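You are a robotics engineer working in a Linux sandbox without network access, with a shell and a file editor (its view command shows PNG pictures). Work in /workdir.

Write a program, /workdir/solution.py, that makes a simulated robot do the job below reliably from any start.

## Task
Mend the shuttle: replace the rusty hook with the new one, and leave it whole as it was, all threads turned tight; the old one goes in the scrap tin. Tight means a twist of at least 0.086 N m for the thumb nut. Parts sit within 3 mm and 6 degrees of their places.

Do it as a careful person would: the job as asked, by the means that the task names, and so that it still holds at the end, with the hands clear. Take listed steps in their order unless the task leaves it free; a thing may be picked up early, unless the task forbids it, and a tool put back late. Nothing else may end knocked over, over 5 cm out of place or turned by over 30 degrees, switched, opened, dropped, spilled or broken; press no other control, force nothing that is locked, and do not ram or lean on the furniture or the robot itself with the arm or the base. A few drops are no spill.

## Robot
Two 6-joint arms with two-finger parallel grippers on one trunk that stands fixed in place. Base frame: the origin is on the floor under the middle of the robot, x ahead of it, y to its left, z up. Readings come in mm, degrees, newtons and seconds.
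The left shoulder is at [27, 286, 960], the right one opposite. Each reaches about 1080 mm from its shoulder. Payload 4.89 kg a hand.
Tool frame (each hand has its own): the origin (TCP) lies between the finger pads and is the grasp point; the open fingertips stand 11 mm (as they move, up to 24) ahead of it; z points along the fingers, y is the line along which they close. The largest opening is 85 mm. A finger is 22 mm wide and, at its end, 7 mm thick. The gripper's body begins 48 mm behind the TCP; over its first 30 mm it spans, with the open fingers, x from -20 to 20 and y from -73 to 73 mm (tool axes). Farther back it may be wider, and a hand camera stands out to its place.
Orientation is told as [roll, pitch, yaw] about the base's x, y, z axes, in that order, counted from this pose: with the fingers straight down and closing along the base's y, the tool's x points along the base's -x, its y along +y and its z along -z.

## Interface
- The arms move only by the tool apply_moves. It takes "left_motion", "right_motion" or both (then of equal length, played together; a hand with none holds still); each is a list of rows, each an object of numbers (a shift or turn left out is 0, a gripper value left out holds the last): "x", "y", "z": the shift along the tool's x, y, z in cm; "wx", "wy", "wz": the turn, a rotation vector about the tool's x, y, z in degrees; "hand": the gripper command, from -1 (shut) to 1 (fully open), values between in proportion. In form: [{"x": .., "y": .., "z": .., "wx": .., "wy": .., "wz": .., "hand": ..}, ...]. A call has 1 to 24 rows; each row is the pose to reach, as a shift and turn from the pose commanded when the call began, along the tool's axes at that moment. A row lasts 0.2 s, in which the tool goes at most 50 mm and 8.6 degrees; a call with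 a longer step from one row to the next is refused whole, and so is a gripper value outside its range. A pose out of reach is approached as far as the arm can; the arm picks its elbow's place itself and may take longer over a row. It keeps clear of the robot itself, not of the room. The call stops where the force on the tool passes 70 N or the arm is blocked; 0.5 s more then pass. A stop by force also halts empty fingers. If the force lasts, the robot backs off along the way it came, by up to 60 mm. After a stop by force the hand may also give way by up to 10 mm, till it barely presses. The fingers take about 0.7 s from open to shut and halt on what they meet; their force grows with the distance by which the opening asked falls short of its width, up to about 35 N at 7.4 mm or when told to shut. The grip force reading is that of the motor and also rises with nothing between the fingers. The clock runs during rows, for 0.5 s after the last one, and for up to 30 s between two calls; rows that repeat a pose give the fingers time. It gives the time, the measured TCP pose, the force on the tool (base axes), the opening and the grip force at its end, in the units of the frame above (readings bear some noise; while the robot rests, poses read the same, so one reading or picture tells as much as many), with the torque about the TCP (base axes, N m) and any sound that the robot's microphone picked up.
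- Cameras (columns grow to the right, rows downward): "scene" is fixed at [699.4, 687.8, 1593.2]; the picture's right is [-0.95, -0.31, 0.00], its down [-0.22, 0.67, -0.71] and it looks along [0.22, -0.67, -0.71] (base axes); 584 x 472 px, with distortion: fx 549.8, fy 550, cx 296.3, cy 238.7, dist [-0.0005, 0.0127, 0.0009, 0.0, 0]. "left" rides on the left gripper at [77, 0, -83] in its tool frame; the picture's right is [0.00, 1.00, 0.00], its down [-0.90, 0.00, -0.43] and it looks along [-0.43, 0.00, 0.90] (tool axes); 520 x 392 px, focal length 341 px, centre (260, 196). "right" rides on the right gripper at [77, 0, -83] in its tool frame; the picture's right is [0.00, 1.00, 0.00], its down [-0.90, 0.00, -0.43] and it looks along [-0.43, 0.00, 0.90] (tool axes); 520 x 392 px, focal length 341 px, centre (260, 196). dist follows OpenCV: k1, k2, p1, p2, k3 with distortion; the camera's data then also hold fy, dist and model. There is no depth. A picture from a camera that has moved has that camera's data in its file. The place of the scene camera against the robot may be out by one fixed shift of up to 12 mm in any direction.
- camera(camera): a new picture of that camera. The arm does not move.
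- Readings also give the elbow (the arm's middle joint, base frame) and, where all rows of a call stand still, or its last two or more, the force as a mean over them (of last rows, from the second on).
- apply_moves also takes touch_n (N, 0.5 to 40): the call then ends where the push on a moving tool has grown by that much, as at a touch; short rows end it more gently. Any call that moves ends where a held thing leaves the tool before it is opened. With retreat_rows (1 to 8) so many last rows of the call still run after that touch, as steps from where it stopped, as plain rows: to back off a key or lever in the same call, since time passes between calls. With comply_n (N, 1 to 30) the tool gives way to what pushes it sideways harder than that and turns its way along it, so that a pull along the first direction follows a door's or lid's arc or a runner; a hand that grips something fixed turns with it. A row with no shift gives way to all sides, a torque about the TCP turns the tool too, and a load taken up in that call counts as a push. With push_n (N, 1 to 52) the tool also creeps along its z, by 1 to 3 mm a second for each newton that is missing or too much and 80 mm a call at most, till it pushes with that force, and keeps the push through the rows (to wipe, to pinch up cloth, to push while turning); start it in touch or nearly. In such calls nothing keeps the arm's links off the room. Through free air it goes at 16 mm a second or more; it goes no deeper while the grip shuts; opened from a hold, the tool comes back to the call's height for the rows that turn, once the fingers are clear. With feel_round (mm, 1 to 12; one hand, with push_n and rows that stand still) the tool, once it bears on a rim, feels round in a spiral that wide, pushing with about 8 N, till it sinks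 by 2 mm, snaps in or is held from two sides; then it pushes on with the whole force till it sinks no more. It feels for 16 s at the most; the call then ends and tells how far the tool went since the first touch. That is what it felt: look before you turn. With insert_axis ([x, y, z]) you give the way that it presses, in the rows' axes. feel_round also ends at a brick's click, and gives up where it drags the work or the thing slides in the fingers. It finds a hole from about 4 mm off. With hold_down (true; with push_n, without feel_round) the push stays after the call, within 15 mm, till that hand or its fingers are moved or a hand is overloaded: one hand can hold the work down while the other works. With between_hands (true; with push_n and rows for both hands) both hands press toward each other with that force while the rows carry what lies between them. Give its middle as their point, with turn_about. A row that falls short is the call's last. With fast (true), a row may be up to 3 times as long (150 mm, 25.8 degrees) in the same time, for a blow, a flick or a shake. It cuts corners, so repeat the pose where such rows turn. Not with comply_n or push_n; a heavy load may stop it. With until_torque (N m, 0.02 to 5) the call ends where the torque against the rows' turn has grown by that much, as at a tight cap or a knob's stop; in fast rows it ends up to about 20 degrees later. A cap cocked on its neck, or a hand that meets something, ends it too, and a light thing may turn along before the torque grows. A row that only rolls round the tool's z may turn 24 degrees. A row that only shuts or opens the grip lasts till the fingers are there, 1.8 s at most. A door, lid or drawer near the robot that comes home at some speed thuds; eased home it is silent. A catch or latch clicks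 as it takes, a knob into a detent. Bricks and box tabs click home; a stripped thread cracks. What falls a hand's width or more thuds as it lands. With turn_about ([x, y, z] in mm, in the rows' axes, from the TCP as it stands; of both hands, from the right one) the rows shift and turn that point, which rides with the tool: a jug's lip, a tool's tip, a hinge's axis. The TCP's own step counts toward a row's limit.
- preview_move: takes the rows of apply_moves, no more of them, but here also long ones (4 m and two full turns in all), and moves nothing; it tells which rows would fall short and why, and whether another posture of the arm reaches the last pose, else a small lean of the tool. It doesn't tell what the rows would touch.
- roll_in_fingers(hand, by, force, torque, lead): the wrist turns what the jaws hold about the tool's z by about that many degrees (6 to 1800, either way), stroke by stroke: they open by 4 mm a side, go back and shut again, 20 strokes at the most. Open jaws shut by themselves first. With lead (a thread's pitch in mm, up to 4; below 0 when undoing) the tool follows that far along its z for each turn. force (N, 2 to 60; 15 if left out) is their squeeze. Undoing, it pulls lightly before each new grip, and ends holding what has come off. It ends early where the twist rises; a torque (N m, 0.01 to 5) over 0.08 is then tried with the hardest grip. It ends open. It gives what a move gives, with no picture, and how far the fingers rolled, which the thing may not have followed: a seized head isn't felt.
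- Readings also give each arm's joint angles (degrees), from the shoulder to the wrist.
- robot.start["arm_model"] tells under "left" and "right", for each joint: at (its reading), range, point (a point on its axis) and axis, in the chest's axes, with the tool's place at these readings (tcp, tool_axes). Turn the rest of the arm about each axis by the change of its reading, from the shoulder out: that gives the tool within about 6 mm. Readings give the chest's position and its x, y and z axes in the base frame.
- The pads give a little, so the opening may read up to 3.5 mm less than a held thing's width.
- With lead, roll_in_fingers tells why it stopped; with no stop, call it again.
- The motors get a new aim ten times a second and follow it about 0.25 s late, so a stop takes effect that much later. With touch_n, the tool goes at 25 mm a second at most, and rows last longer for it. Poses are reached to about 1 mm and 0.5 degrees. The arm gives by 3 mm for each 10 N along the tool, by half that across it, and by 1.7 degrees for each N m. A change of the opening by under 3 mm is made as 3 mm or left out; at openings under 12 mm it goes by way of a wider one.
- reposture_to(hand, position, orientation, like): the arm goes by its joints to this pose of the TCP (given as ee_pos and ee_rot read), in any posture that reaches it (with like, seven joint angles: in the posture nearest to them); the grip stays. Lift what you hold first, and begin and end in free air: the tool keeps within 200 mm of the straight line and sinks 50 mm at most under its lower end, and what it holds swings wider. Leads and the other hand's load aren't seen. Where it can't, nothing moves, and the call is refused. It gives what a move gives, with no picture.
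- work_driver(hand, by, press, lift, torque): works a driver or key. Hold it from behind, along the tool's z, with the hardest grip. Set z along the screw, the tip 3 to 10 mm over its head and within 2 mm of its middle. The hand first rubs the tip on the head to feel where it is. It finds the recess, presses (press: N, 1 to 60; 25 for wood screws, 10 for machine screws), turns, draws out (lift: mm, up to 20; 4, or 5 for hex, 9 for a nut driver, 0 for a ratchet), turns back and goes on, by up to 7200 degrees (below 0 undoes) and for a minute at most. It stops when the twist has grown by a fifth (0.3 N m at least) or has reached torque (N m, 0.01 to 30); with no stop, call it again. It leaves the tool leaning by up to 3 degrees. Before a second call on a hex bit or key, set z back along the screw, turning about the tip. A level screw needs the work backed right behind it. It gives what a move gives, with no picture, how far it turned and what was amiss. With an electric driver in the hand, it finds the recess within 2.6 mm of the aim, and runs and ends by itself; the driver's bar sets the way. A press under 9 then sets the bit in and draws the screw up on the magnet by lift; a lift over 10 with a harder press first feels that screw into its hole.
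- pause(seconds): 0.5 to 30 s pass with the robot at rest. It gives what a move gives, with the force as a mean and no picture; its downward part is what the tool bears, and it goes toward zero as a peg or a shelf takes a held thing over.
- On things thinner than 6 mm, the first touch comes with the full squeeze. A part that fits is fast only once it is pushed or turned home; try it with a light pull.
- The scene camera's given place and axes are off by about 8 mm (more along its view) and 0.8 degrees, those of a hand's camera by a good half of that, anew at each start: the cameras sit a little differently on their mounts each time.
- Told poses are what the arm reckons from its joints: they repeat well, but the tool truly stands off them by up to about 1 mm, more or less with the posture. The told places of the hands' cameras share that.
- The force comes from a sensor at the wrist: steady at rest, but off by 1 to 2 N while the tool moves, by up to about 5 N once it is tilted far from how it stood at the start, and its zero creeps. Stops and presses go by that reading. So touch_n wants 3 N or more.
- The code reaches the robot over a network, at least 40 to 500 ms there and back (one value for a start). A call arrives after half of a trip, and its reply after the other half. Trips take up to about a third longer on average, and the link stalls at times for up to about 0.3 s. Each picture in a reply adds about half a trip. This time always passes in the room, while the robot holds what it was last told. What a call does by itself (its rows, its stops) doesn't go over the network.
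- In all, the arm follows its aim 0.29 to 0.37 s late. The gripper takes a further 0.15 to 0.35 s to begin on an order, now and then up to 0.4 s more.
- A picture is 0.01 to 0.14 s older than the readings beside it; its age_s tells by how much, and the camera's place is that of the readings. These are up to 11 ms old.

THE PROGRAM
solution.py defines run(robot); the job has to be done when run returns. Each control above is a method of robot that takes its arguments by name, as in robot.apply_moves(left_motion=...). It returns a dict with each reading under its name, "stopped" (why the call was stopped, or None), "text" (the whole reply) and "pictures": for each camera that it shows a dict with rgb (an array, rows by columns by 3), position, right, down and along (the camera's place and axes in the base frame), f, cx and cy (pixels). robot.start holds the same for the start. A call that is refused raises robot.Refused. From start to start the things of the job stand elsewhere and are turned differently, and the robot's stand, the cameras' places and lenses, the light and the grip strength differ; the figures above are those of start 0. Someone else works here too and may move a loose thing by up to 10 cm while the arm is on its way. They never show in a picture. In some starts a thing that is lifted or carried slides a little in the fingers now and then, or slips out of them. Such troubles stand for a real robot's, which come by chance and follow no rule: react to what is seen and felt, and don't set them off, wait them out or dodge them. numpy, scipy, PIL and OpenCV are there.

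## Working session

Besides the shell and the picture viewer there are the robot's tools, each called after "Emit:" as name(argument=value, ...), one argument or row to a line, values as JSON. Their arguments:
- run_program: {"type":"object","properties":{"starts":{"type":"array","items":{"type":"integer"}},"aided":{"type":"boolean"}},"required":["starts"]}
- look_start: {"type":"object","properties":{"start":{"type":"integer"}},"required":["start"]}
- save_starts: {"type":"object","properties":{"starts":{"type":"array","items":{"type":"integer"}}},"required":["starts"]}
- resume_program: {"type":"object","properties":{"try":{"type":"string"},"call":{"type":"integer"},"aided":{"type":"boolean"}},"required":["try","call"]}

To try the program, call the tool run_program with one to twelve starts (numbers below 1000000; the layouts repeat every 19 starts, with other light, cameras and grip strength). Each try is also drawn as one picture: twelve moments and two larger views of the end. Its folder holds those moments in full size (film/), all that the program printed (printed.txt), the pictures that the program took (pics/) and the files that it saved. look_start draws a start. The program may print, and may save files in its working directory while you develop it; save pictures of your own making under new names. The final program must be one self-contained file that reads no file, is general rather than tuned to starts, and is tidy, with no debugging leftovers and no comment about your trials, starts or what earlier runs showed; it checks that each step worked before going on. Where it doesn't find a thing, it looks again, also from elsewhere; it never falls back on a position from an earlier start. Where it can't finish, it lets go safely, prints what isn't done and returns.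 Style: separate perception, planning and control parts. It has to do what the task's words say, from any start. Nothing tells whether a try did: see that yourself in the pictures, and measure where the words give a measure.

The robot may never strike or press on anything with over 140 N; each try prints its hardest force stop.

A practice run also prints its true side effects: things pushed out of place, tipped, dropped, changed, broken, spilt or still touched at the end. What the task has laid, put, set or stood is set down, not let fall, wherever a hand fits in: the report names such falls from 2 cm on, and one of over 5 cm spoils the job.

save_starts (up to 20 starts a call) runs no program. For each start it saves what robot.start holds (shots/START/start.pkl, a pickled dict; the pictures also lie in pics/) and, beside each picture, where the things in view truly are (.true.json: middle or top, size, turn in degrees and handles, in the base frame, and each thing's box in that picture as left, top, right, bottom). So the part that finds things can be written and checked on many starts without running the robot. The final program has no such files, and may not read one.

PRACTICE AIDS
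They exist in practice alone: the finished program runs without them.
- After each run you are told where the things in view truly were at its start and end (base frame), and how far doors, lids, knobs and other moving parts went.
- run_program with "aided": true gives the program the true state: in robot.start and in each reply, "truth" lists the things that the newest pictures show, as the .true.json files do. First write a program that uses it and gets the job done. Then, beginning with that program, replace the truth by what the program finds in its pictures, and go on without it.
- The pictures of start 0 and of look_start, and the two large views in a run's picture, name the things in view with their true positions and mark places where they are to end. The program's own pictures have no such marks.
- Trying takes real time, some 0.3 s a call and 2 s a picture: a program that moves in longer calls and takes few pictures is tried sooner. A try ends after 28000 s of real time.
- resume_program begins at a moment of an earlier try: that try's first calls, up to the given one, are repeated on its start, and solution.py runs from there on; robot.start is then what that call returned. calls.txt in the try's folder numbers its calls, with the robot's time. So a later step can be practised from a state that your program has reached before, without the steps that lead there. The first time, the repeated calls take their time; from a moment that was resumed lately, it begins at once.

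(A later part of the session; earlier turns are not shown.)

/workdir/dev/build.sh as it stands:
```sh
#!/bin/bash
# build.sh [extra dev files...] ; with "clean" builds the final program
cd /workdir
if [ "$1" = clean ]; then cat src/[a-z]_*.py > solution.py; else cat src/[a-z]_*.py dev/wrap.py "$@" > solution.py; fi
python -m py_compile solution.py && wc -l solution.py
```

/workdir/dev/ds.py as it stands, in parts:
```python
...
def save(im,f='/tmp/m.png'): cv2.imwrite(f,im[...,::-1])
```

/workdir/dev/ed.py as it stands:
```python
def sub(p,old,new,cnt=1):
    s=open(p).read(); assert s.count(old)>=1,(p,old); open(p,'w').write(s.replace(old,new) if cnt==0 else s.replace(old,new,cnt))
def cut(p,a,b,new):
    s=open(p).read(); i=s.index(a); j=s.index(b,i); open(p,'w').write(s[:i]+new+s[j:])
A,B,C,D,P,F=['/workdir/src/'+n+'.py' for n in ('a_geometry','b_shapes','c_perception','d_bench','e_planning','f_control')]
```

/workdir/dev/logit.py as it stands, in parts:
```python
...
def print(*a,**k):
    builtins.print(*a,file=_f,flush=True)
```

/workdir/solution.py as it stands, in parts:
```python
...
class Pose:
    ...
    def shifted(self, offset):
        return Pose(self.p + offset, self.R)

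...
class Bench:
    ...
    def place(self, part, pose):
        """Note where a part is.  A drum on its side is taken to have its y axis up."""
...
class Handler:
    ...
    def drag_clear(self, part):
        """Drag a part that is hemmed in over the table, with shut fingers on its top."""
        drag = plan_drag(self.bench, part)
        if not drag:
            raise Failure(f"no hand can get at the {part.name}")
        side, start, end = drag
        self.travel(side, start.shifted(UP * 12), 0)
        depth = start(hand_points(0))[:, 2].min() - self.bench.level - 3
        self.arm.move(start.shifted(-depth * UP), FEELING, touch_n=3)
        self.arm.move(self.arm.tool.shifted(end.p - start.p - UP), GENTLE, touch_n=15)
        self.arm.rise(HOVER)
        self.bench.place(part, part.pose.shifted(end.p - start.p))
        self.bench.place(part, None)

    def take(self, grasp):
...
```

```bash
cd /workdir; cat > /tmp/e.py <<'E'
exec(open('/workdir/dev/ed.py').read())
sub(F,'''        self.bench.place(part, part.pose.shifted(end.p - start.p))
        self.bench.place(part, None)
''','''        part.last = part.pose.shifted(end.p - start.p)
        self.bench.place(part, None)
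''')
E
python /tmp/e.py; dev/build.sh clean; cat > /tmp/u.py <<'E'
import ast,re,collections
s=open('/workdir/solution.py').read(); t=ast.parse(s)
words=collections.Counter(re.findall(r'\w+',s))
for n in ast.walk(t):
    names=[]
    if isinstance(n,(ast.FunctionDef,ast.ClassDef)): names=[n.name]+([a.arg for a in n.args.args] if isinstance(n,ast.FunctionDef) else [])
    elif isinstance(n,ast.Name) and isinstance(n.ctx,ast.Store): names=[n.id]
    elif isinstance(n,ast.Attribute) and isinstance(n.ctx,ast.Store): names=[n.attr]
    elif isinstance(n,ast.alias): names=[n.name.split('.')[0]]
    for k in names:
        if words[k]<2: print('unused',k,n.lineno)
for f in ast.walk(t):
    if isinstance(f,ast.FunctionDef):
        st={n.id for n in ast.walk(f) if isinstance(n,ast.Name) and isinstance(n.ctx,ast.Store)}|{a.arg for a in f.args.args}
        ld={n.id for n in ast.walk(f) if isinstance(n,ast.Name) and isinstance(n.ctx,ast.Load)}
        for k in st-ld-{'_','self'}: print('local unused',f.name,k)
E
python /tmp/u.py; awk 'length>120' solution.py; grep -n "open(\|truth\|pickle\|start [0-9]" solution.py; cp solution.py solution_v6_clean.py; cp -r src src_v6
```

```text
1948 solution.py
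unused run 1938
unused numpy 15
unused __call__ 56
unused __mul__ 59
```

Emit:
run_program(
  starts=[304,305,306,307,308,309,310,311,312,313,314,315],
)

```text
start 304: the program ran to its end; ended at 1530 s after 464 calls; force stops 0; side effects: none; picture: runs/031_start304/film.png
truly, at the start (base frame, mm): new hook middle [948.0, 235.0, 747.0], turned -19.0 degrees; shuttle cover middle [845.0, -50.0, 850.0], turned -90.0 degrees; scrap tin top [802.0, 89.0, 744.0], turned 25.0 degrees
truly, at the end (base frame, mm): new hook middle [845.0, -50.0, 841.0], turned -88.0 degrees; wound bobbin middle [845.0, -50.0, 855.0], turned -85.0 degrees; thumb nut middle [845.0, -12.0, 853.0], turned -118.0 degrees; thumb nut middle [845.0, -88.0, 853.0], turned -117.0 degrees; bobbin case middle [845.0, -50.0, 857.0], turned -90.0 degrees; shuttle cover middle [845.0, -50.0, 850.0], turned -90.0 degrees; rusty hook middle [794.0, 82.0, 751.0], turned -90.0 degrees; scrap tin top [802.0, 89.0, 744.0], turned 25.0 degrees
inner thumb nut: it isn't between the fingers
The shuttle is mended, and the rusty hook is in the tin.

start 305: the program ran to its end; ended at 1512 s after 403 calls; force stops 0; side effects: none; picture: runs/031_start305/film.png
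truly, at the start (base frame, mm): new hook middle [730.0, 64.0, 747.0], turned -103.0 degrees; shuttle cover middle [695.0, -50.0, 850.0], turned -90.0 degrees; scrap tin top [646.0, 283.0, 744.0], turned -102.0 degrees; cream sewing machine middle [764.0, -190.0, 807.0], turned -90.0 degrees; scrap tin middle [646.0, 283.0, 751.0], turned -102.0 degrees
truly, at the end (base frame, mm): new hook middle [695.0, -51.0, 841.0], turned -86.0 degrees; shuttle cover middle [694.0, -50.0, 850.0], turned -90.0 degrees; rusty hook middle [647.0, 283.0, 751.0], turned -90.0 degrees; scrap tin top [646.0, 283.0, 744.0], turned -102.0 degrees; scrap tin middle [646.0, 283.0, 751.0], turned -102.0 degrees; cream sewing machine middle [764.0, -190.0, 807.0], turned -90.0 degrees
The shuttle is mended, and the rusty hook is in the tin.

start 306: the program ran to its end; ended at 1810 s after 455 calls; force stops 0; side effects: none; picture: runs/031_start306/film.png
truly, at the start (base frame, mm): new hook middle [773.0, -26.0, 747.0], turned 97.0 degrees; shuttle cover middle [695.0, -150.0, 850.0], turned -90.0 degrees; scrap tin top [756.0, 125.0, 744.0], turned -99.0 degrees; cream sewing machine middle [764.0, -290.0, 807.0], turned -90.0 degrees; scrap tin middle [756.0, 125.0, 751.0], turned -99.0 degrees
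truly, at the end (base frame, mm): new hook middle [694.0, -150.0, 841.0], turned -90.0 degrees; shuttle cover middle [694.0, -150.0, 850.0], turned -90.0 degrees; rusty hook middle [757.0, 122.0, 751.0], turned -90.0 degrees; scrap tin top [756.0, 125.0, 744.0], turned -99.0 degrees; cream sewing machine middle [764.0, -290.0, 807.0], turned -90.0 degrees
cover: it isn't between the fingers
cover: it isn't between the fingers
outer thumb nut: it isn't between the fingers
The shuttle is mended, and the rusty hook is in the tin.

start 307: the program ran to its end; ended at 1468 s after 395 calls; force stops 0; side effects: none; picture: runs/031_start307/film.png
truly, at the start (base frame, mm): new hook middle [822.0, 38.0, 747.0], turned -49.0 degrees; shuttle cover middle [745.0, -100.0, 850.0], turned -90.0 degrees; scrap tin top [758.0, 170.0, 744.0], turned -110.0 degrees; scrap tin middle [758.0, 170.0, 751.0], turned -110.0 degrees
truly, at the end (base frame, mm): new hook middle [744.0, -101.0, 841.0], turned -90.0 degrees; shuttle cover middle [745.0, -100.0, 850.0], turned -90.0 degrees; rusty hook middle [760.0, 171.0, 751.0], turned -90.0 degrees; scrap tin top [758.0, 170.0, 744.0], turned -110.0 degrees
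inner thumb nut: it isn't between the fingers
The shuttle is mended, and the rusty hook is in the tin.

start 308: the program ran to its end; ended at 1596 s after 422 calls; force stops 0; side effects: none; picture: runs/031_start308/film.png
truly, at the start (base frame, mm): new hook middle [971.0, -2.0, 747.0], turned 103.0 degrees; shuttle cover middle [845.0, -150.0, 850.0], turned -90.0 degrees; scrap tin top [832.0, 191.0, 744.0], turned -99.0 degrees
truly, at the end (base frame, mm): new hook middle [845.0, -150.0, 841.0], turned -91.0 degrees; shuttle cover middle [845.0, -150.0, 850.0], turned -89.0 degrees; rusty hook middle [833.0, 191.0, 751.0], turned -135.0 degrees; scrap tin top [832.0, 191.0, 744.0], turned -99.0 degrees
new hook: it isn't between the fingers
The shuttle is mended, and the rusty hook is in the tin.

start 309: the program ran to its end; ended at 1470 s after 405 calls; force stops 0; side effects: none; picture: runs/031_start309/film.png
truly, at the start (base frame, mm): new hook middle [807.0, 27.0, 747.0], turned -26.0 degrees; shuttle cover middle [795.0, -150.0, 850.0], turned -90.0 degrees; scrap tin top [928.0, 55.0, 744.0], turned -142.0 degrees; cream sewing machine middle [864.0, -290.0, 807.0], turned -90.0 degrees
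truly, at the end (base frame, mm): new hook middle [795.0, -151.0, 841.0], turned -90.0 degrees; shuttle cover middle [795.0, -150.0, 850.0], turned -90.0 degrees; rusty hook middle [920.0, 49.0, 751.0], turned -135.0 degrees; scrap tin top [928.0, 55.0, 744.0], turned -142.0 degrees
bobbin case: it isn't between the fingers
The shuttle is mended, and the rusty hook is in the tin.

start 310: the program ran to its end; ended at 1523 s after 397 calls; force stops 0; side effects: none; picture: runs/031_start310/film.png
truly, at the start (base frame, mm): new hook middle [697.0, 31.0, 747.0], turned 18.0 degrees; shuttle cover middle [645.0, -100.0, 850.0], turned -90.0 degrees; scrap tin top [730.0, 144.0, 744.0], turned 64.0 degrees; cream sewing machine middle [714.0, -240.0, 807.0], turned -90.0 degrees; scrap tin middle [730.0, 144.0, 751.0], turned 64.0 degrees
truly, at the end (base frame, mm): new hook middle [645.0, -100.0, 841.0], turned -91.0 degrees; shuttle cover middle [645.0, -100.0, 850.0], turned -90.0 degrees; rusty hook middle [731.0, 144.0, 751.0], turned -90.0 degrees; scrap tin top [730.0, 144.0, 744.0], turned 64.0 degrees; cream sewing machine middle [714.0, -240.0, 807.0], turned -90.0 degrees
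outer thumb nut: it isn't between the fingers
The shuttle is mended, and the rusty hook is in the tin.

start 311: the program ran to its end; ended at 1324 s after 386 calls; force stops 0; side effects: none; picture: runs/031_start311/film.png
truly, at the start (base frame, mm): new hook middle [795.0, 23.0, 747.0], turned 167.0 degrees; shuttle cover middle [645.0, -100.0, 850.0], turned -90.0 degrees; scrap tin top [776.0, 205.0, 744.0], turned -15.0 degrees; cream sewing machine middle [714.0, -240.0, 807.0], turned -90.0 degrees; scrap tin middle [776.0, 205.0, 751.0], turned -15.0 degrees
truly, at the end (base frame, mm): new hook middle [645.0, -101.0, 841.0], turned -89.0 degrees; shuttle cover middle [645.0, -100.0, 850.0], turned -90.0 degrees; rusty hook middle [765.0, 197.0, 751.0], turned -120.0 degrees; scrap tin top [776.0, 205.0, 744.0], turned -15.0 degrees; cream sewing machine middle [714.0, -240.0, 807.0], turned -90.0 degrees
The shuttle is mended, and the rusty hook is in the tin.

start 312: the program ran to its end; ended at 1543 s after 419 calls; force stops 0; side effects: none; picture: runs/031_start312/film.png
truly, at the start (base frame, mm): new hook middle [897.0, 84.0, 747.0], turned -29.0 degrees; shuttle cover middle [795.0, -50.0, 850.0], turned -90.0 degrees; scrap tin top [880.0, 239.0, 744.0], turned -48.0 degrees; cream sewing machine middle [864.0, -190.0, 807.0], turned -90.0 degrees
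truly, at the end (base frame, mm): new hook middle [795.0, -50.0, 841.0], turned -90.0 degrees; wound bobbin middle [795.0, -50.0, 855.0], turned -89.0 degrees; bobbin case middle [795.0, -50.0, 857.0], turned -90.0 degrees; shuttle cover middle [795.0, -50.0, 850.0], turned -90.0 degrees; rusty hook middle [880.0, 241.0, 751.0], turned -90.0 degrees; scrap tin top [880.0, 239.0, 744.0], turned -48.0 degrees
The shuttle is mended, and the rusty hook is in the tin.

start 313: the program ran to its end; ended at 1457 s after 405 calls; force stops 0; side effects: none; picture: runs/031_start313/film.png
truly, at the start (base frame, mm): new hook middle [916.0, 49.0, 747.0], turned 160.0 degrees; shuttle cover middle [795.0, -100.0, 850.0], turned -90.0 degrees; scrap tin top [806.0, 128.0, 744.0], turned -178.0 degrees; scrap tin middle [806.0, 128.0, 751.0], turned -178.0 degrees; cream sewing machine middle [864.0, -240.0, 807.0], turned -90.0 degrees
truly, at the end (base frame, mm): new hook middle [795.0, -101.0, 841.0], turned -90.0 degrees; shuttle cover middle [795.0, -100.0, 850.0], turned -90.0 degrees; rusty hook middle [806.0, 126.0, 751.0], turned -105.0 degrees; scrap tin top [806.0, 128.0, 744.0], turned -178.0 degrees
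The shuttle is mended, and the rusty hook is in the tin.

start 314: the program ran to its end; ended at 1395 s after 384 calls; force stops 0; side effects: none; picture: runs/031_start314/film.png
truly, at the start (base frame, mm): new hook middle [781.0, 107.0, 747.0], turned -151.0 degrees; shuttle cover middle [745.0, -150.0, 850.0], turned -90.0 degrees; scrap tin top [827.0, 231.0, 744.0], turned -67.0 degrees; scrap tin middle [827.0, 231.0, 751.0], turned -67.0 degrees; cream sewing machine middle [814.0, -290.0, 807.0], turned -90.0 degrees
truly, at the end (base frame, mm): new hook middle [745.0, -150.0, 841.0], turned -89.0 degrees; shuttle cover middle [745.0, -150.0, 850.0], turned -90.0 degrees; scrap tin top [827.0, 231.0, 744.0], turned -67.0 degrees; cream sewing machine middle [814.0, -290.0, 807.0], turned -90.0 degrees
The shuttle is mended, and the rusty hook is in the tin.

start 315: the program ran to its end; ended at 1454 s after 387 calls; force stops 0; side effects: none; picture: runs/031_start315/film.png
truly, at the start (base frame, mm): new hook middle [786.0, 84.0, 747.0], turned -92.0 degrees; shuttle cover middle [695.0, -50.0, 850.0], turned -90.0 degrees; scrap tin top [676.0, 230.0, 744.0], turned -86.0 degrees; cream sewing machine middle [764.0, -190.0, 807.0], turned -90.0 degrees; scrap tin middle [676.0, 230.0, 751.0], turned -86.0 degrees
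truly, at the end (base frame, mm): new hook middle [694.0, -50.0, 841.0], turned -91.0 degrees; shuttle cover middle [695.0, -50.0, 850.0], turned -90.0 degrees; rusty hook middle [675.0, 229.0, 751.0], turned -90.0 degrees; scrap tin top [676.0, 230.0, 744.0], turned -86.0 degrees; scrap tin middle [676.0, 230.0, 751.0], turned -86.0 degrees; cream sewing machine middle [764.0, -190.0, 807.0], turned -90.0 degrees
The shuttle is mended, and the rusty hook is in the tin.
```

```bash
cd /workdir; ls runs | tail -15; ls runs/031_start314; cmp solution.py solution_v6_clean.py && echo same; cat runs/031_start314/printed.txt | tail -40
```

```text
030_start181
030_start182
030_start183
031_start304
031_start305
031_start306
031_start307
031_start308
031_start309
031_start310
031_start311
031_start312
031_start313
031_start314
031_start315
calls.txt
film
film.png
pics
printed.txt
solution.py
same
The shuttle is mended, and the rusty hook is in the tin.
```

View /workdir/runs/031_start314/film.png

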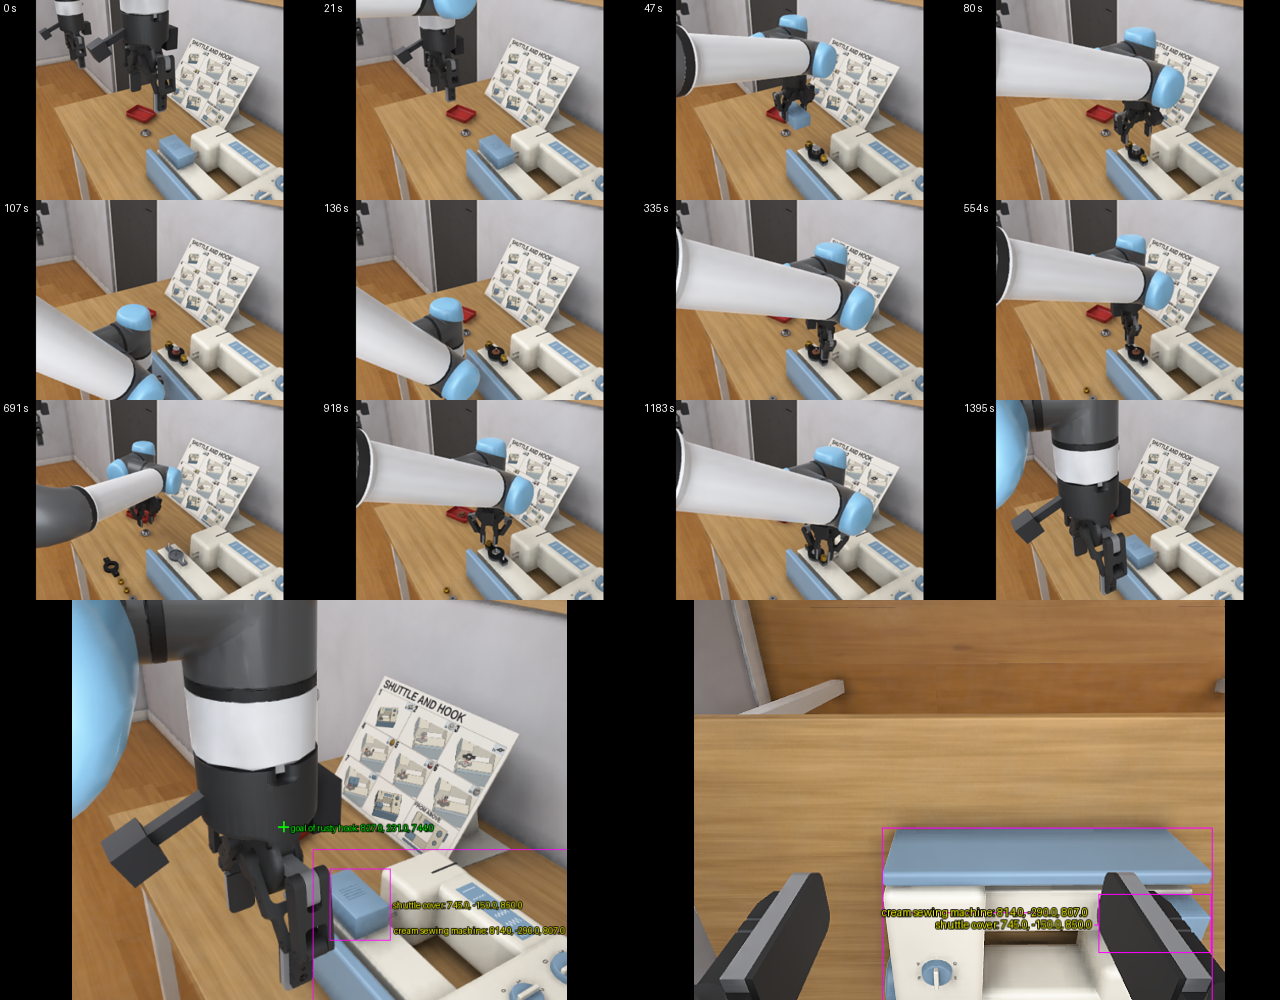

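```bash
cd /workdir; ls runs/031_start314/pics | grep png | tr '\n' ' '; echo; ls runs/031_start314/film; tail -30 runs/031_start314/calls.txt | cut -c1-200
```

```text
000_left.png 000_right.png 000_scene.png 002_right.png 004_right.png 007_right.png 009_left.png 011_left.png 014_left.png 017_left.png 020_left.png 024_right.png 029_right.png 032_right.png 044_right.png 049_right.png 054_right.png 059_right.png 064_right.png 075_right.png 080_right.png 085_right.png 095_right.png 100_right.png 105_right.png 119_right.png 124_right.png 128_right.png 142_right.png 146_right.png 151_right.png 159_right.png 163_right.png 168_right.png 178_right.png 182_right.png 190_right.png 192_right.png 196_right.png 201_right.png 207_right.png 214_right.png 222_right.png 228_right.png 232_right.png 236_right.png 250_right.png 254_right.png 258_right.png 264_right.png 272_right.png 280_right.png 285_right.png 293_right.png 310_right.png 317_right.png 325_right.png 344_right.png 349_right.png 358_right.png 365_right.png 370_right.png 379_right.png 394_right.png 398_right.png 407_right.png 426_right.png 
00_0s.png
01_21s.png
02_47s.png
03_80s.png
04_107s.png
05_136s.png
06_335s.png
07_554s.png
08_691s.png
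09_918s.png
10_1183s.png
11_1395s.png
355 1334.4 s apply_moves
356 1336.6 s apply_moves
357 1339.5 s apply_moves
358 1343.9 s apply_moves
359 1345.0 s apply_moves
360 1347.6 s apply_moves
361 1349.7 s apply_moves
362 1352.1 s apply_moves
363 1352.2 s camera
364 1354.3 s apply_moves
365 1357.9 s apply_moves
366 1361.5 s apply_moves
367 1365.0 s apply_moves
368 1366.8 s apply_moves
369 1368.7 s apply_moves
370 1370.5 s apply_moves
371 1372.6 s apply_moves
372 1374.9 s apply_moves
373 1377.3 s apply_moves
374 1379.7 s apply_moves
375 1381.8 s apply_moves
376 1383.2 s apply_moves
377 1384.6 s apply_moves
378 1385.7 s apply_moves
379 1387.5 s apply_moves
380 1388.6 s apply_moves
381 1388.7 s camera
382 1390.7 s apply_moves
383 1394.0 s apply_moves
384 1395.4 s apply_moves
```

```bash
cd /workdir; python3 -c "
from PIL import Image, ImageDraw
import glob
fs=sorted(glob.glob('runs/031_start314/pics/*_right.png'))[30:]
W=6
ims=[Image.open(f).resize((260,196)) for f in fs]
m=Image.new('RGB',(260*W,196*((len(ims)+W-1)//W)))
for i,(f,im) in enumerate(zip(fs,ims)):
    ImageDraw.Draw(im).text((3,3),f.split('/')[-1],fill=(255,255,0))
    m.paste(im,(260*(i%W),196*(i//W)))
m.save('/tmp/m314.png')
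"
```

```text
(no output)
```

View /tmp/m314.png

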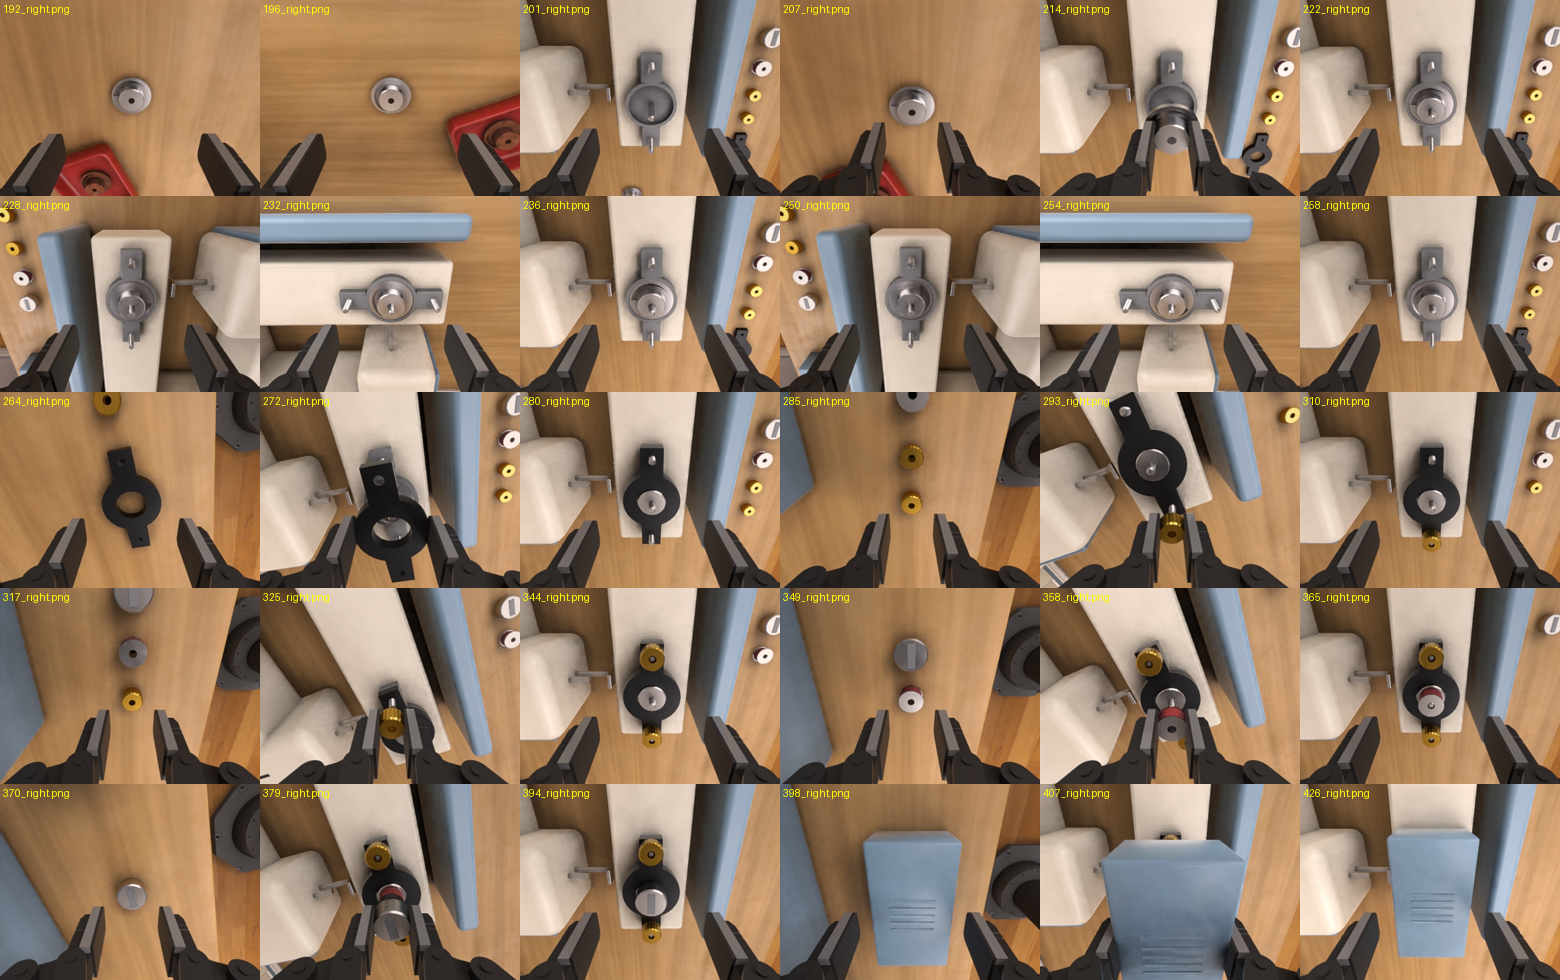

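Emit:
run_program(
  starts=[316,317,318,319,320,321,322,411,433,455,477,499],
)

```text
start 316: the program ran to its end; ended at 1346 s after 358 calls; force stops 0; side effects: none; picture: runs/032_start316/film.png
truly, at the start (base frame, mm): new hook middle [765.0, 90.0, 747.0], turned -135.0 degrees; shuttle cover middle [745.0, -50.0, 850.0], turned -90.0 degrees; scrap tin top [736.0, 319.0, 744.0], turned -69.0 degrees; scrap tin middle [736.0, 319.0, 751.0], turned -69.0 degrees
truly, at the end (base frame, mm): new hook middle [745.0, -50.0, 841.0], turned -90.0 degrees; shuttle cover middle [745.0, -50.0, 850.0], turned -90.0 degrees; scrap tin top [736.0, 319.0, 744.0], turned -69.0 degrees; scrap tin middle [736.0, 319.0, 751.0], turned -69.0 degrees
The shuttle is mended, and the rusty hook is in the tin.

start 317: the program ran to its end; ended at 1548 s after 428 calls; force stops 0; side effects: none; picture: runs/032_start317/film.png
truly, at the start (base frame, mm): new hook middle [813.0, -43.0, 747.0], turned 93.0 degrees; shuttle cover middle [745.0, -150.0, 850.0], turned -90.0 degrees; scrap tin top [826.0, 198.0, 744.0], turned -122.0 degrees; cream sewing machine middle [814.0, -290.0, 807.0], turned -90.0 degrees
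truly, at the end (base frame, mm): new hook middle [745.0, -150.0, 841.0], turned -91.0 degrees; shuttle cover middle [745.0, -150.0, 850.0], turned -90.0 degrees; rusty hook middle [826.0, 196.0, 751.0], turned -120.0 degrees; scrap tin top [826.0, 198.0, 744.0], turned -122.0 degrees; cream sewing machine middle [814.0, -290.0, 807.0], turned -90.0 degrees
bobbin case: it isn't between the fingers
outer thumb nut: it isn't between the fingers
The shuttle is mended, and the rusty hook is in the tin.

start 318: the program ran to its end; ended at 1381 s after 400 calls; force stops 0; side effects: none; picture: runs/032_start318/film.png
truly, at the start (base frame, mm): new hook middle [822.0, 51.0, 747.0], turned -36.0 degrees; shuttle cover middle [695.0, -100.0, 850.0], turned -90.0 degrees; scrap tin top [680.0, 195.0, 744.0], turned -71.0 degrees; scrap tin middle [680.0, 195.0, 751.0], turned -71.0 degrees; cream sewing machine middle [764.0, -240.0, 807.0], turned -90.0 degrees
truly, at the end (base frame, mm): new hook middle [695.0, -100.0, 841.0], turned -88.0 degrees; shuttle cover middle [695.0, -100.0, 850.0], turned -90.0 degrees; rusty hook middle [681.0, 193.0, 751.0], turned -90.0 degrees; scrap tin top [680.0, 195.0, 744.0], turned -71.0 degrees; cream sewing machine middle [764.0, -240.0, 807.0], turned -90.0 degrees; scrap tin middle [680.0, 195.0, 751.0], turned -71.0 degrees
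bobbin: it isn't between the fingers
The shuttle is mended, and the rusty hook is in the tin.

start 319: the program ran to its end; ended at 1443 s after 410 calls; force stops 0; side effects: none; picture: runs/032_start319/film.png
truly, at the start (base frame, mm): new hook middle [888.0, -35.0, 747.0], turned -121.0 degrees; shuttle cover middle [845.0, -150.0, 850.0], turned -90.0 degrees; scrap tin top [798.0, 10.0, 744.0], turned -85.0 degrees; cream sewing machine middle [914.0, -290.0, 807.0], turned -90.0 degrees; scrap tin middle [798.0, 10.0, 751.0], turned -85.0 degrees
truly, at the end (base frame, mm): new hook middle [845.0, -150.0, 841.0], turned -89.0 degrees; wound bobbin middle [845.0, -150.0, 855.0], turned -90.0 degrees; bobbin case middle [845.0, -150.0, 857.0], turned -90.0 degrees; shuttle cover middle [845.0, -150.0, 850.0], turned -90.0 degrees; rusty hook middle [798.0, 8.0, 751.0], turned -90.0 degrees; scrap tin top [798.0, 10.0, 744.0], turned -85.0 degrees
The shuttle is mended, and the rusty hook is in the tin.

start 320: the program ran to its end; ended at 1520 s after 445 calls; force stops 0; side effects: none; picture: runs/032_start320/film.png
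truly, at the start (base frame, mm): new hook middle [878.0, 141.0, 747.0], turned -48.0 degrees; shuttle cover middle [845.0, -100.0, 850.0], turned -90.0 degrees; scrap tin top [821.0, 31.0, 744.0], turned -14.0 degrees; scrap tin middle [821.0, 31.0, 751.0], turned -14.0 degrees; cream sewing machine middle [914.0, -240.0, 807.0], turned -90.0 degrees
truly, at the end (base frame, mm): new hook middle [845.0, -100.0, 841.0], turned -90.0 degrees; wound bobbin middle [845.0, -100.0, 855.0], turned 91.0 degrees; bobbin case middle [845.0, -100.0, 857.0], turned -90.0 degrees; shuttle cover middle [845.0, -100.0, 850.0], turned -88.0 degrees; rusty hook middle [821.0, 31.0, 751.0], turned -105.0 degrees; scrap tin top [821.0, 31.0, 744.0], turned -14.0 degrees
bobbin: it isn't between the fingers
The shuttle is mended, and the rusty hook is in the tin.

start 321: the program ran to its end; ended at 1576 s after 435 calls; force stops 0; side effects: none; picture: runs/032_start321/film.png
truly, at the start (base frame, mm): new hook middle [796.0, 125.0, 747.0], turned 126.0 degrees; shuttle cover middle [745.0, -50.0, 850.0], turned -90.0 degrees; scrap tin top [908.0, 171.0, 744.0], turned -96.0 degrees; cream sewing machine middle [814.0, -190.0, 807.0], turned -90.0 degrees
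truly, at the end (base frame, mm): new hook middle [745.0, -51.0, 841.0], turned -89.0 degrees; shuttle cover middle [745.0, -50.0, 850.0], turned -90.0 degrees; rusty hook middle [906.0, 161.0, 751.0], turned -135.0 degrees; scrap tin top [908.0, 171.0, 744.0], turned -96.0 degrees
bobbin case: it isn't between the fingers
The shuttle is mended, and the rusty hook is in the tin.

start 322: the program ran to its end; ended at 1640 s after 457 calls; force stops 0; side effects: none; picture: runs/032_start322/film.png
truly, at the start (base frame, mm): new hook middle [976.0, 117.0, 747.0], turned 111.0 degrees; shuttle cover middle [795.0, -50.0, 850.0], turned -90.0 degrees; scrap tin top [812.0, 162.0, 744.0], turned -41.0 degrees; cream sewing machine middle [864.0, -190.0, 807.0], turned -90.0 degrees; scrap tin middle [812.0, 162.0, 751.0], turned -41.0 degrees
truly, at the end (base frame, mm): new hook middle [795.0, -50.0, 841.0], turned -90.0 degrees; race ring middle [795.0, -51.0, 843.0], turned -90.0 degrees; wound bobbin middle [795.0, -50.0, 855.0], turned -90.0 degrees; thumb nut middle [795.0, -12.0, 853.0], turned -119.0 degrees; thumb nut middle [795.0, -88.0, 853.0], turned -117.0 degrees; bobbin case middle [795.0, -50.0, 857.0], turned -90.0 degrees; shuttle cover middle [795.0, -50.0, 850.0], turned -90.0 degrees; rusty hook middle [804.0, 153.0, 751.0], turned -135.0 degrees; scrap tin top [812.0, 162.0, 744.0], turned -41.0 degrees
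inner thumb nut: it isn't between the fingers
inner thumb nut: it isn't between the fingers
The shuttle is mended, and the rusty hook is in the tin.

start 411: the program ran to its end; ended at 1706 s after 404 calls; force stops 0; side effects: none; picture: runs/032_start411/film.png
truly, at the start (base frame, mm): new hook middle [765.0, 91.0, 747.0], turned -135.0 degrees; shuttle cover middle [745.0, -50.0, 850.0], turned -90.0 degrees; scrap tin top [736.0, 319.0, 744.0], turned -69.0 degrees; scrap tin middle [736.0, 319.0, 751.0], turned -69.0 degrees; cream sewing machine middle [814.0, -190.0, 807.0], turned -90.0 degrees
truly, at the end (base frame, mm): new hook middle [745.0, -50.0, 841.0], turned -90.0 degrees; shuttle cover middle [745.0, -50.0, 850.0], turned -90.0 degrees; rusty hook middle [730.0, 305.0, 751.0], turned -135.0 degrees; scrap tin top [736.0, 319.0, 744.0], turned -69.0 degrees; scrap tin middle [736.0, 319.0, 751.0], turned -69.0 degrees
cover: it isn't between the fingers
cover: it isn't between the fingers
The shuttle is mended, and the rusty hook is in the tin.

start 433: the program ran to its end; ended at 1497 s after 435 calls; force stops 0; side effects: none; picture: runs/032_start433/film.png
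truly, at the start (base frame, mm): new hook middle [888.0, -35.0, 747.0], turned -121.0 degrees; shuttle cover middle [845.0, -150.0, 850.0], turned -90.0 degrees; scrap tin top [798.0, 11.0, 744.0], turned -85.0 degrees; scrap tin middle [798.0, 11.0, 751.0], turned -85.0 degrees
truly, at the end (base frame, mm): new hook middle [845.0, -151.0, 841.0], turned -91.0 degrees; wound bobbin middle [845.0, -150.0, 855.0], turned -85.0 degrees; bobbin case middle [845.0, -150.0, 857.0], turned -91.0 degrees; shuttle cover middle [845.0, -150.0, 850.0], turned -90.0 degrees; rusty hook middle [798.0, 9.0, 751.0], turned -90.0 degrees; scrap tin top [798.0, 11.0, 744.0], turned -85.0 degrees
The shuttle is mended, and the rusty hook is in the tin.

start 455: the program ran to its end; ended at 1480 s after 412 calls; force stops 0; side effects: none; picture: runs/032_start455/film.png
truly, at the start (base frame, mm): new hook middle [976.0, 117.0, 747.0], turned 111.0 degrees; shuttle cover middle [795.0, -50.0, 850.0], turned -90.0 degrees; scrap tin top [812.0, 162.0, 744.0], turned -41.0 degrees; cream sewing machine middle [864.0, -190.0, 807.0], turned -90.0 degrees; scrap tin middle [812.0, 162.0, 751.0], turned -41.0 degrees
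truly, at the end (base frame, mm): new hook middle [794.0, -50.0, 841.0], turned -91.0 degrees; race ring middle [795.0, -50.0, 843.0], turned -90.0 degrees; wound bobbin middle [795.0, -50.0, 855.0], turned -90.0 degrees; thumb nut middle [795.0, -12.0, 853.0], turned -118.0 degrees; thumb nut middle [795.0, -88.0, 853.0], turned -112.0 degrees; bobbin case middle [795.0, -50.0, 857.0], turned -90.0 degrees; shuttle cover middle [795.0, -50.0, 850.0], turned -90.0 degrees; rusty hook middle [805.0, 154.0, 751.0], turned -135.0 degrees; scrap tin top [812.0, 162.0, 744.0], turned -41.0 degrees
The shuttle is mended, and the rusty hook is in the tin.

start 477: the program ran to its end; ended at 1734 s after 448 calls; force stops 0; side effects: none; picture: runs/032_start477/film.png
truly, at the start (base frame, mm): new hook middle [773.0, -26.0, 747.0], turned 97.0 degrees; shuttle cover middle [695.0, -150.0, 850.0], turned -90.0 degrees; scrap tin top [756.0, 125.0, 744.0], turned -99.0 degrees; cream sewing machine middle [764.0, -290.0, 807.0], turned -90.0 degrees
truly, at the end (base frame, mm): new hook middle [695.0, -151.0, 841.0], turned -89.0 degrees; shuttle cover middle [694.0, -150.0, 850.0], turned -90.0 degrees; rusty hook middle [755.0, 124.0, 751.0], turned -89.0 degrees; scrap tin top [756.0, 125.0, 744.0], turned -99.0 degrees; cream sewing machine middle [764.0, -290.0, 807.0], turned -90.0 degrees
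cover: it isn't between the fingers
outer thumb nut: it doesn't turn tight
The shuttle is mended, and the rusty hook is in the tin.

start 499: the program ran to its end; ended at 1600 s after 450 calls; force stops 0; side effects: none; picture: runs/032_start499/film.png
truly, at the start (base frame, mm): new hook middle [807.0, 27.0, 747.0], turned -26.0 degrees; shuttle cover middle [795.0, -150.0, 850.0], turned -90.0 degrees; scrap tin top [928.0, 55.0, 744.0], turned -142.0 degrees; cream sewing machine middle [864.0, -290.0, 807.0], turned -90.0 degrees
truly, at the end (base frame, mm): new hook middle [794.0, -150.0, 841.0], turned -92.0 degrees; shuttle cover middle [795.0, -150.0, 850.0], turned -90.0 degrees; rusty hook middle [928.0, 55.0, 751.0], turned -150.0 degrees; scrap tin top [928.0, 55.0, 744.0], turned -142.0 degrees
bobbin: it isn't between the fingers
cover: it isn't between the fingers
The shuttle is mended, and the rusty hook is in the tin.
```

```bash
cd /workdir; cat > /tmp/mont.py <<'E'
import sys,glob
from PIL import Image, ImageDraw
run,lo,hi,out=sys.argv[1],int(sys.argv[2]),int(sys.argv[3]),sys.argv[4]
fs=[f for f in sorted(glob.glob(f'runs/{run}/pics/*.png')) if lo<=int(f.split('/')[-1][:3])<=hi]
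W=6
m=Image.new('RGB',(260*W,196*((len(fs)+W-1)//W)))
for i,f in enumerate(fs):
    im=Image.open(f).convert('RGB').resize((260,196))
    ImageDraw.Draw(im).text((3,3),f.split('/')[-1],fill=(255,255,0))
    m.paste(im,(260*(i%W),196*(i//W)))
m.save(out)
print(len(fs))
E
python3 /tmp/mont.py 032_start316 150 500 /tmp/m316.png; python3 /tmp/mont.py 032_start477 290 600 /tmp/m477.png; grep -n -i "roll" runs/032_start477/calls.txt; grep -n "turn tight" -B45 -A15 solution.py | sed -n 1,140p
```

```text
34
26
105:105 301.8 s roll_in_fingers
106:106 365.3 s roll_in_fingers
107:107 425.1 s roll_in_fingers
124:124 521.1 s roll_in_fingers
125:125 583.3 s roll_in_fingers
126:126 643.4 s roll_in_fingers
282:282 1022.2 s roll_in_fingers
313:313 1151.5 s roll_in_fingers
314:314 1169.2 s roll_in_fingers
321:321 1246.2 s roll_in_fingers
322:322 1309.2 s roll_in_fingers
323:323 1342.7 s roll_in_fingers
351:351 1456.2 s roll_in_fingers
352:352 1518.5 s roll_in_fingers
353:353 1545.5 s roll_in_fingers
1813-        else:
1814-            self.let_go(resting)
1815-        if part.fastening == "snap":
1816-            self.press_home(part)
1817-        bench.place(part, resting.shifted(-UP * part.proud))
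1818-        view, = self.look_at_shuttle()
1819-        bench.place(part, confirm(view, bench, part))
1820-        if not part.seated:
1821-            raise Mishap("it isn't in its seat")
1822-
1823-    def sink(self, tool):
1824-        """Push the load down to that tool pose, feeling round for the way in if it stands on a rim."""
1825-        arm, part = self.arm, self.held.part
1826-        snug = 1.2 if part.fastening == "thread" else 2.2
1827-
1828-        def settle():
1829-            for _ in range(5):
1830-                before = arm.tool.p[2]
1831-                arm.push(5, rows=14, comply_n=2)
1832-                self.check_grip()
1833-                if before - arm.tool.p[2] < 1 or arm.tool.p[2] < tool.p[2] + 0.7:
1834-                    break
1835-            return arm.tool.p[2] - tool.p[2]
1836-
1837-        gap = settle()
1838-        if gap > snug:
1839-            held = "held from two sides" in arm.push(8, rows=2, feel_round=3)
1840-            self.check_grip()
1841-            gap = settle() if held else np.inf
1842-        if gap < -3.5 and part.fastening == "thread":
1843-            part.kind = nut_kind(reversible=False)
1844-            self.held.hold = self.held.hold * Pose(R=INVERTED)
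1845-            raise Mishap("it slides past its thread, so it is upside down")
1846-        return -3.5 < gap < 3.2
1847-
1848-    def screw_on(self):
1849-        """Run the held nut down its stud and turn it tight."""
1850-        self.held, rolled = None, 0.0
1851-        for _ in range(3):
1852-            stopped, angle = self.arm.roll(by=1800, lead=0.8, torque=0.12)
1853-            rolled += angle
1854-            if "twist" not in stopped:
1855-                break
1856-            if self.turn_tight() > 1.6 * TIGHT and rolled > RUN_DOWN:
1857-                return
1858:        raise Mishap("it doesn't turn tight")
1859-
1860-    def turn_tight(self):
1861-        """Turn the nut between the open fingers with the hardest grip; gives the greatest twist."""
1862-        arm = self.arm
1863-        opening = arm.width
1864-        arm.move(stance(arm.tool.p, self.bench.machine.yaw + WORK_YAW), BRISK)
1865-        arm.grip(0)
1866-        zero, greatest = arm.reading("wrist_torque")[2], 0.0
1867-        for _ in range(22):
1868-            arm.play([{"wz": 4.0}])
1869-            greatest = max(greatest, arm.reading("wrist_torque")[2] - zero)
1870-            if greatest > 2 * TIGHT:
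1871-                break
1872-        arm.grip(opening + 2)
1873-        return greatest
```

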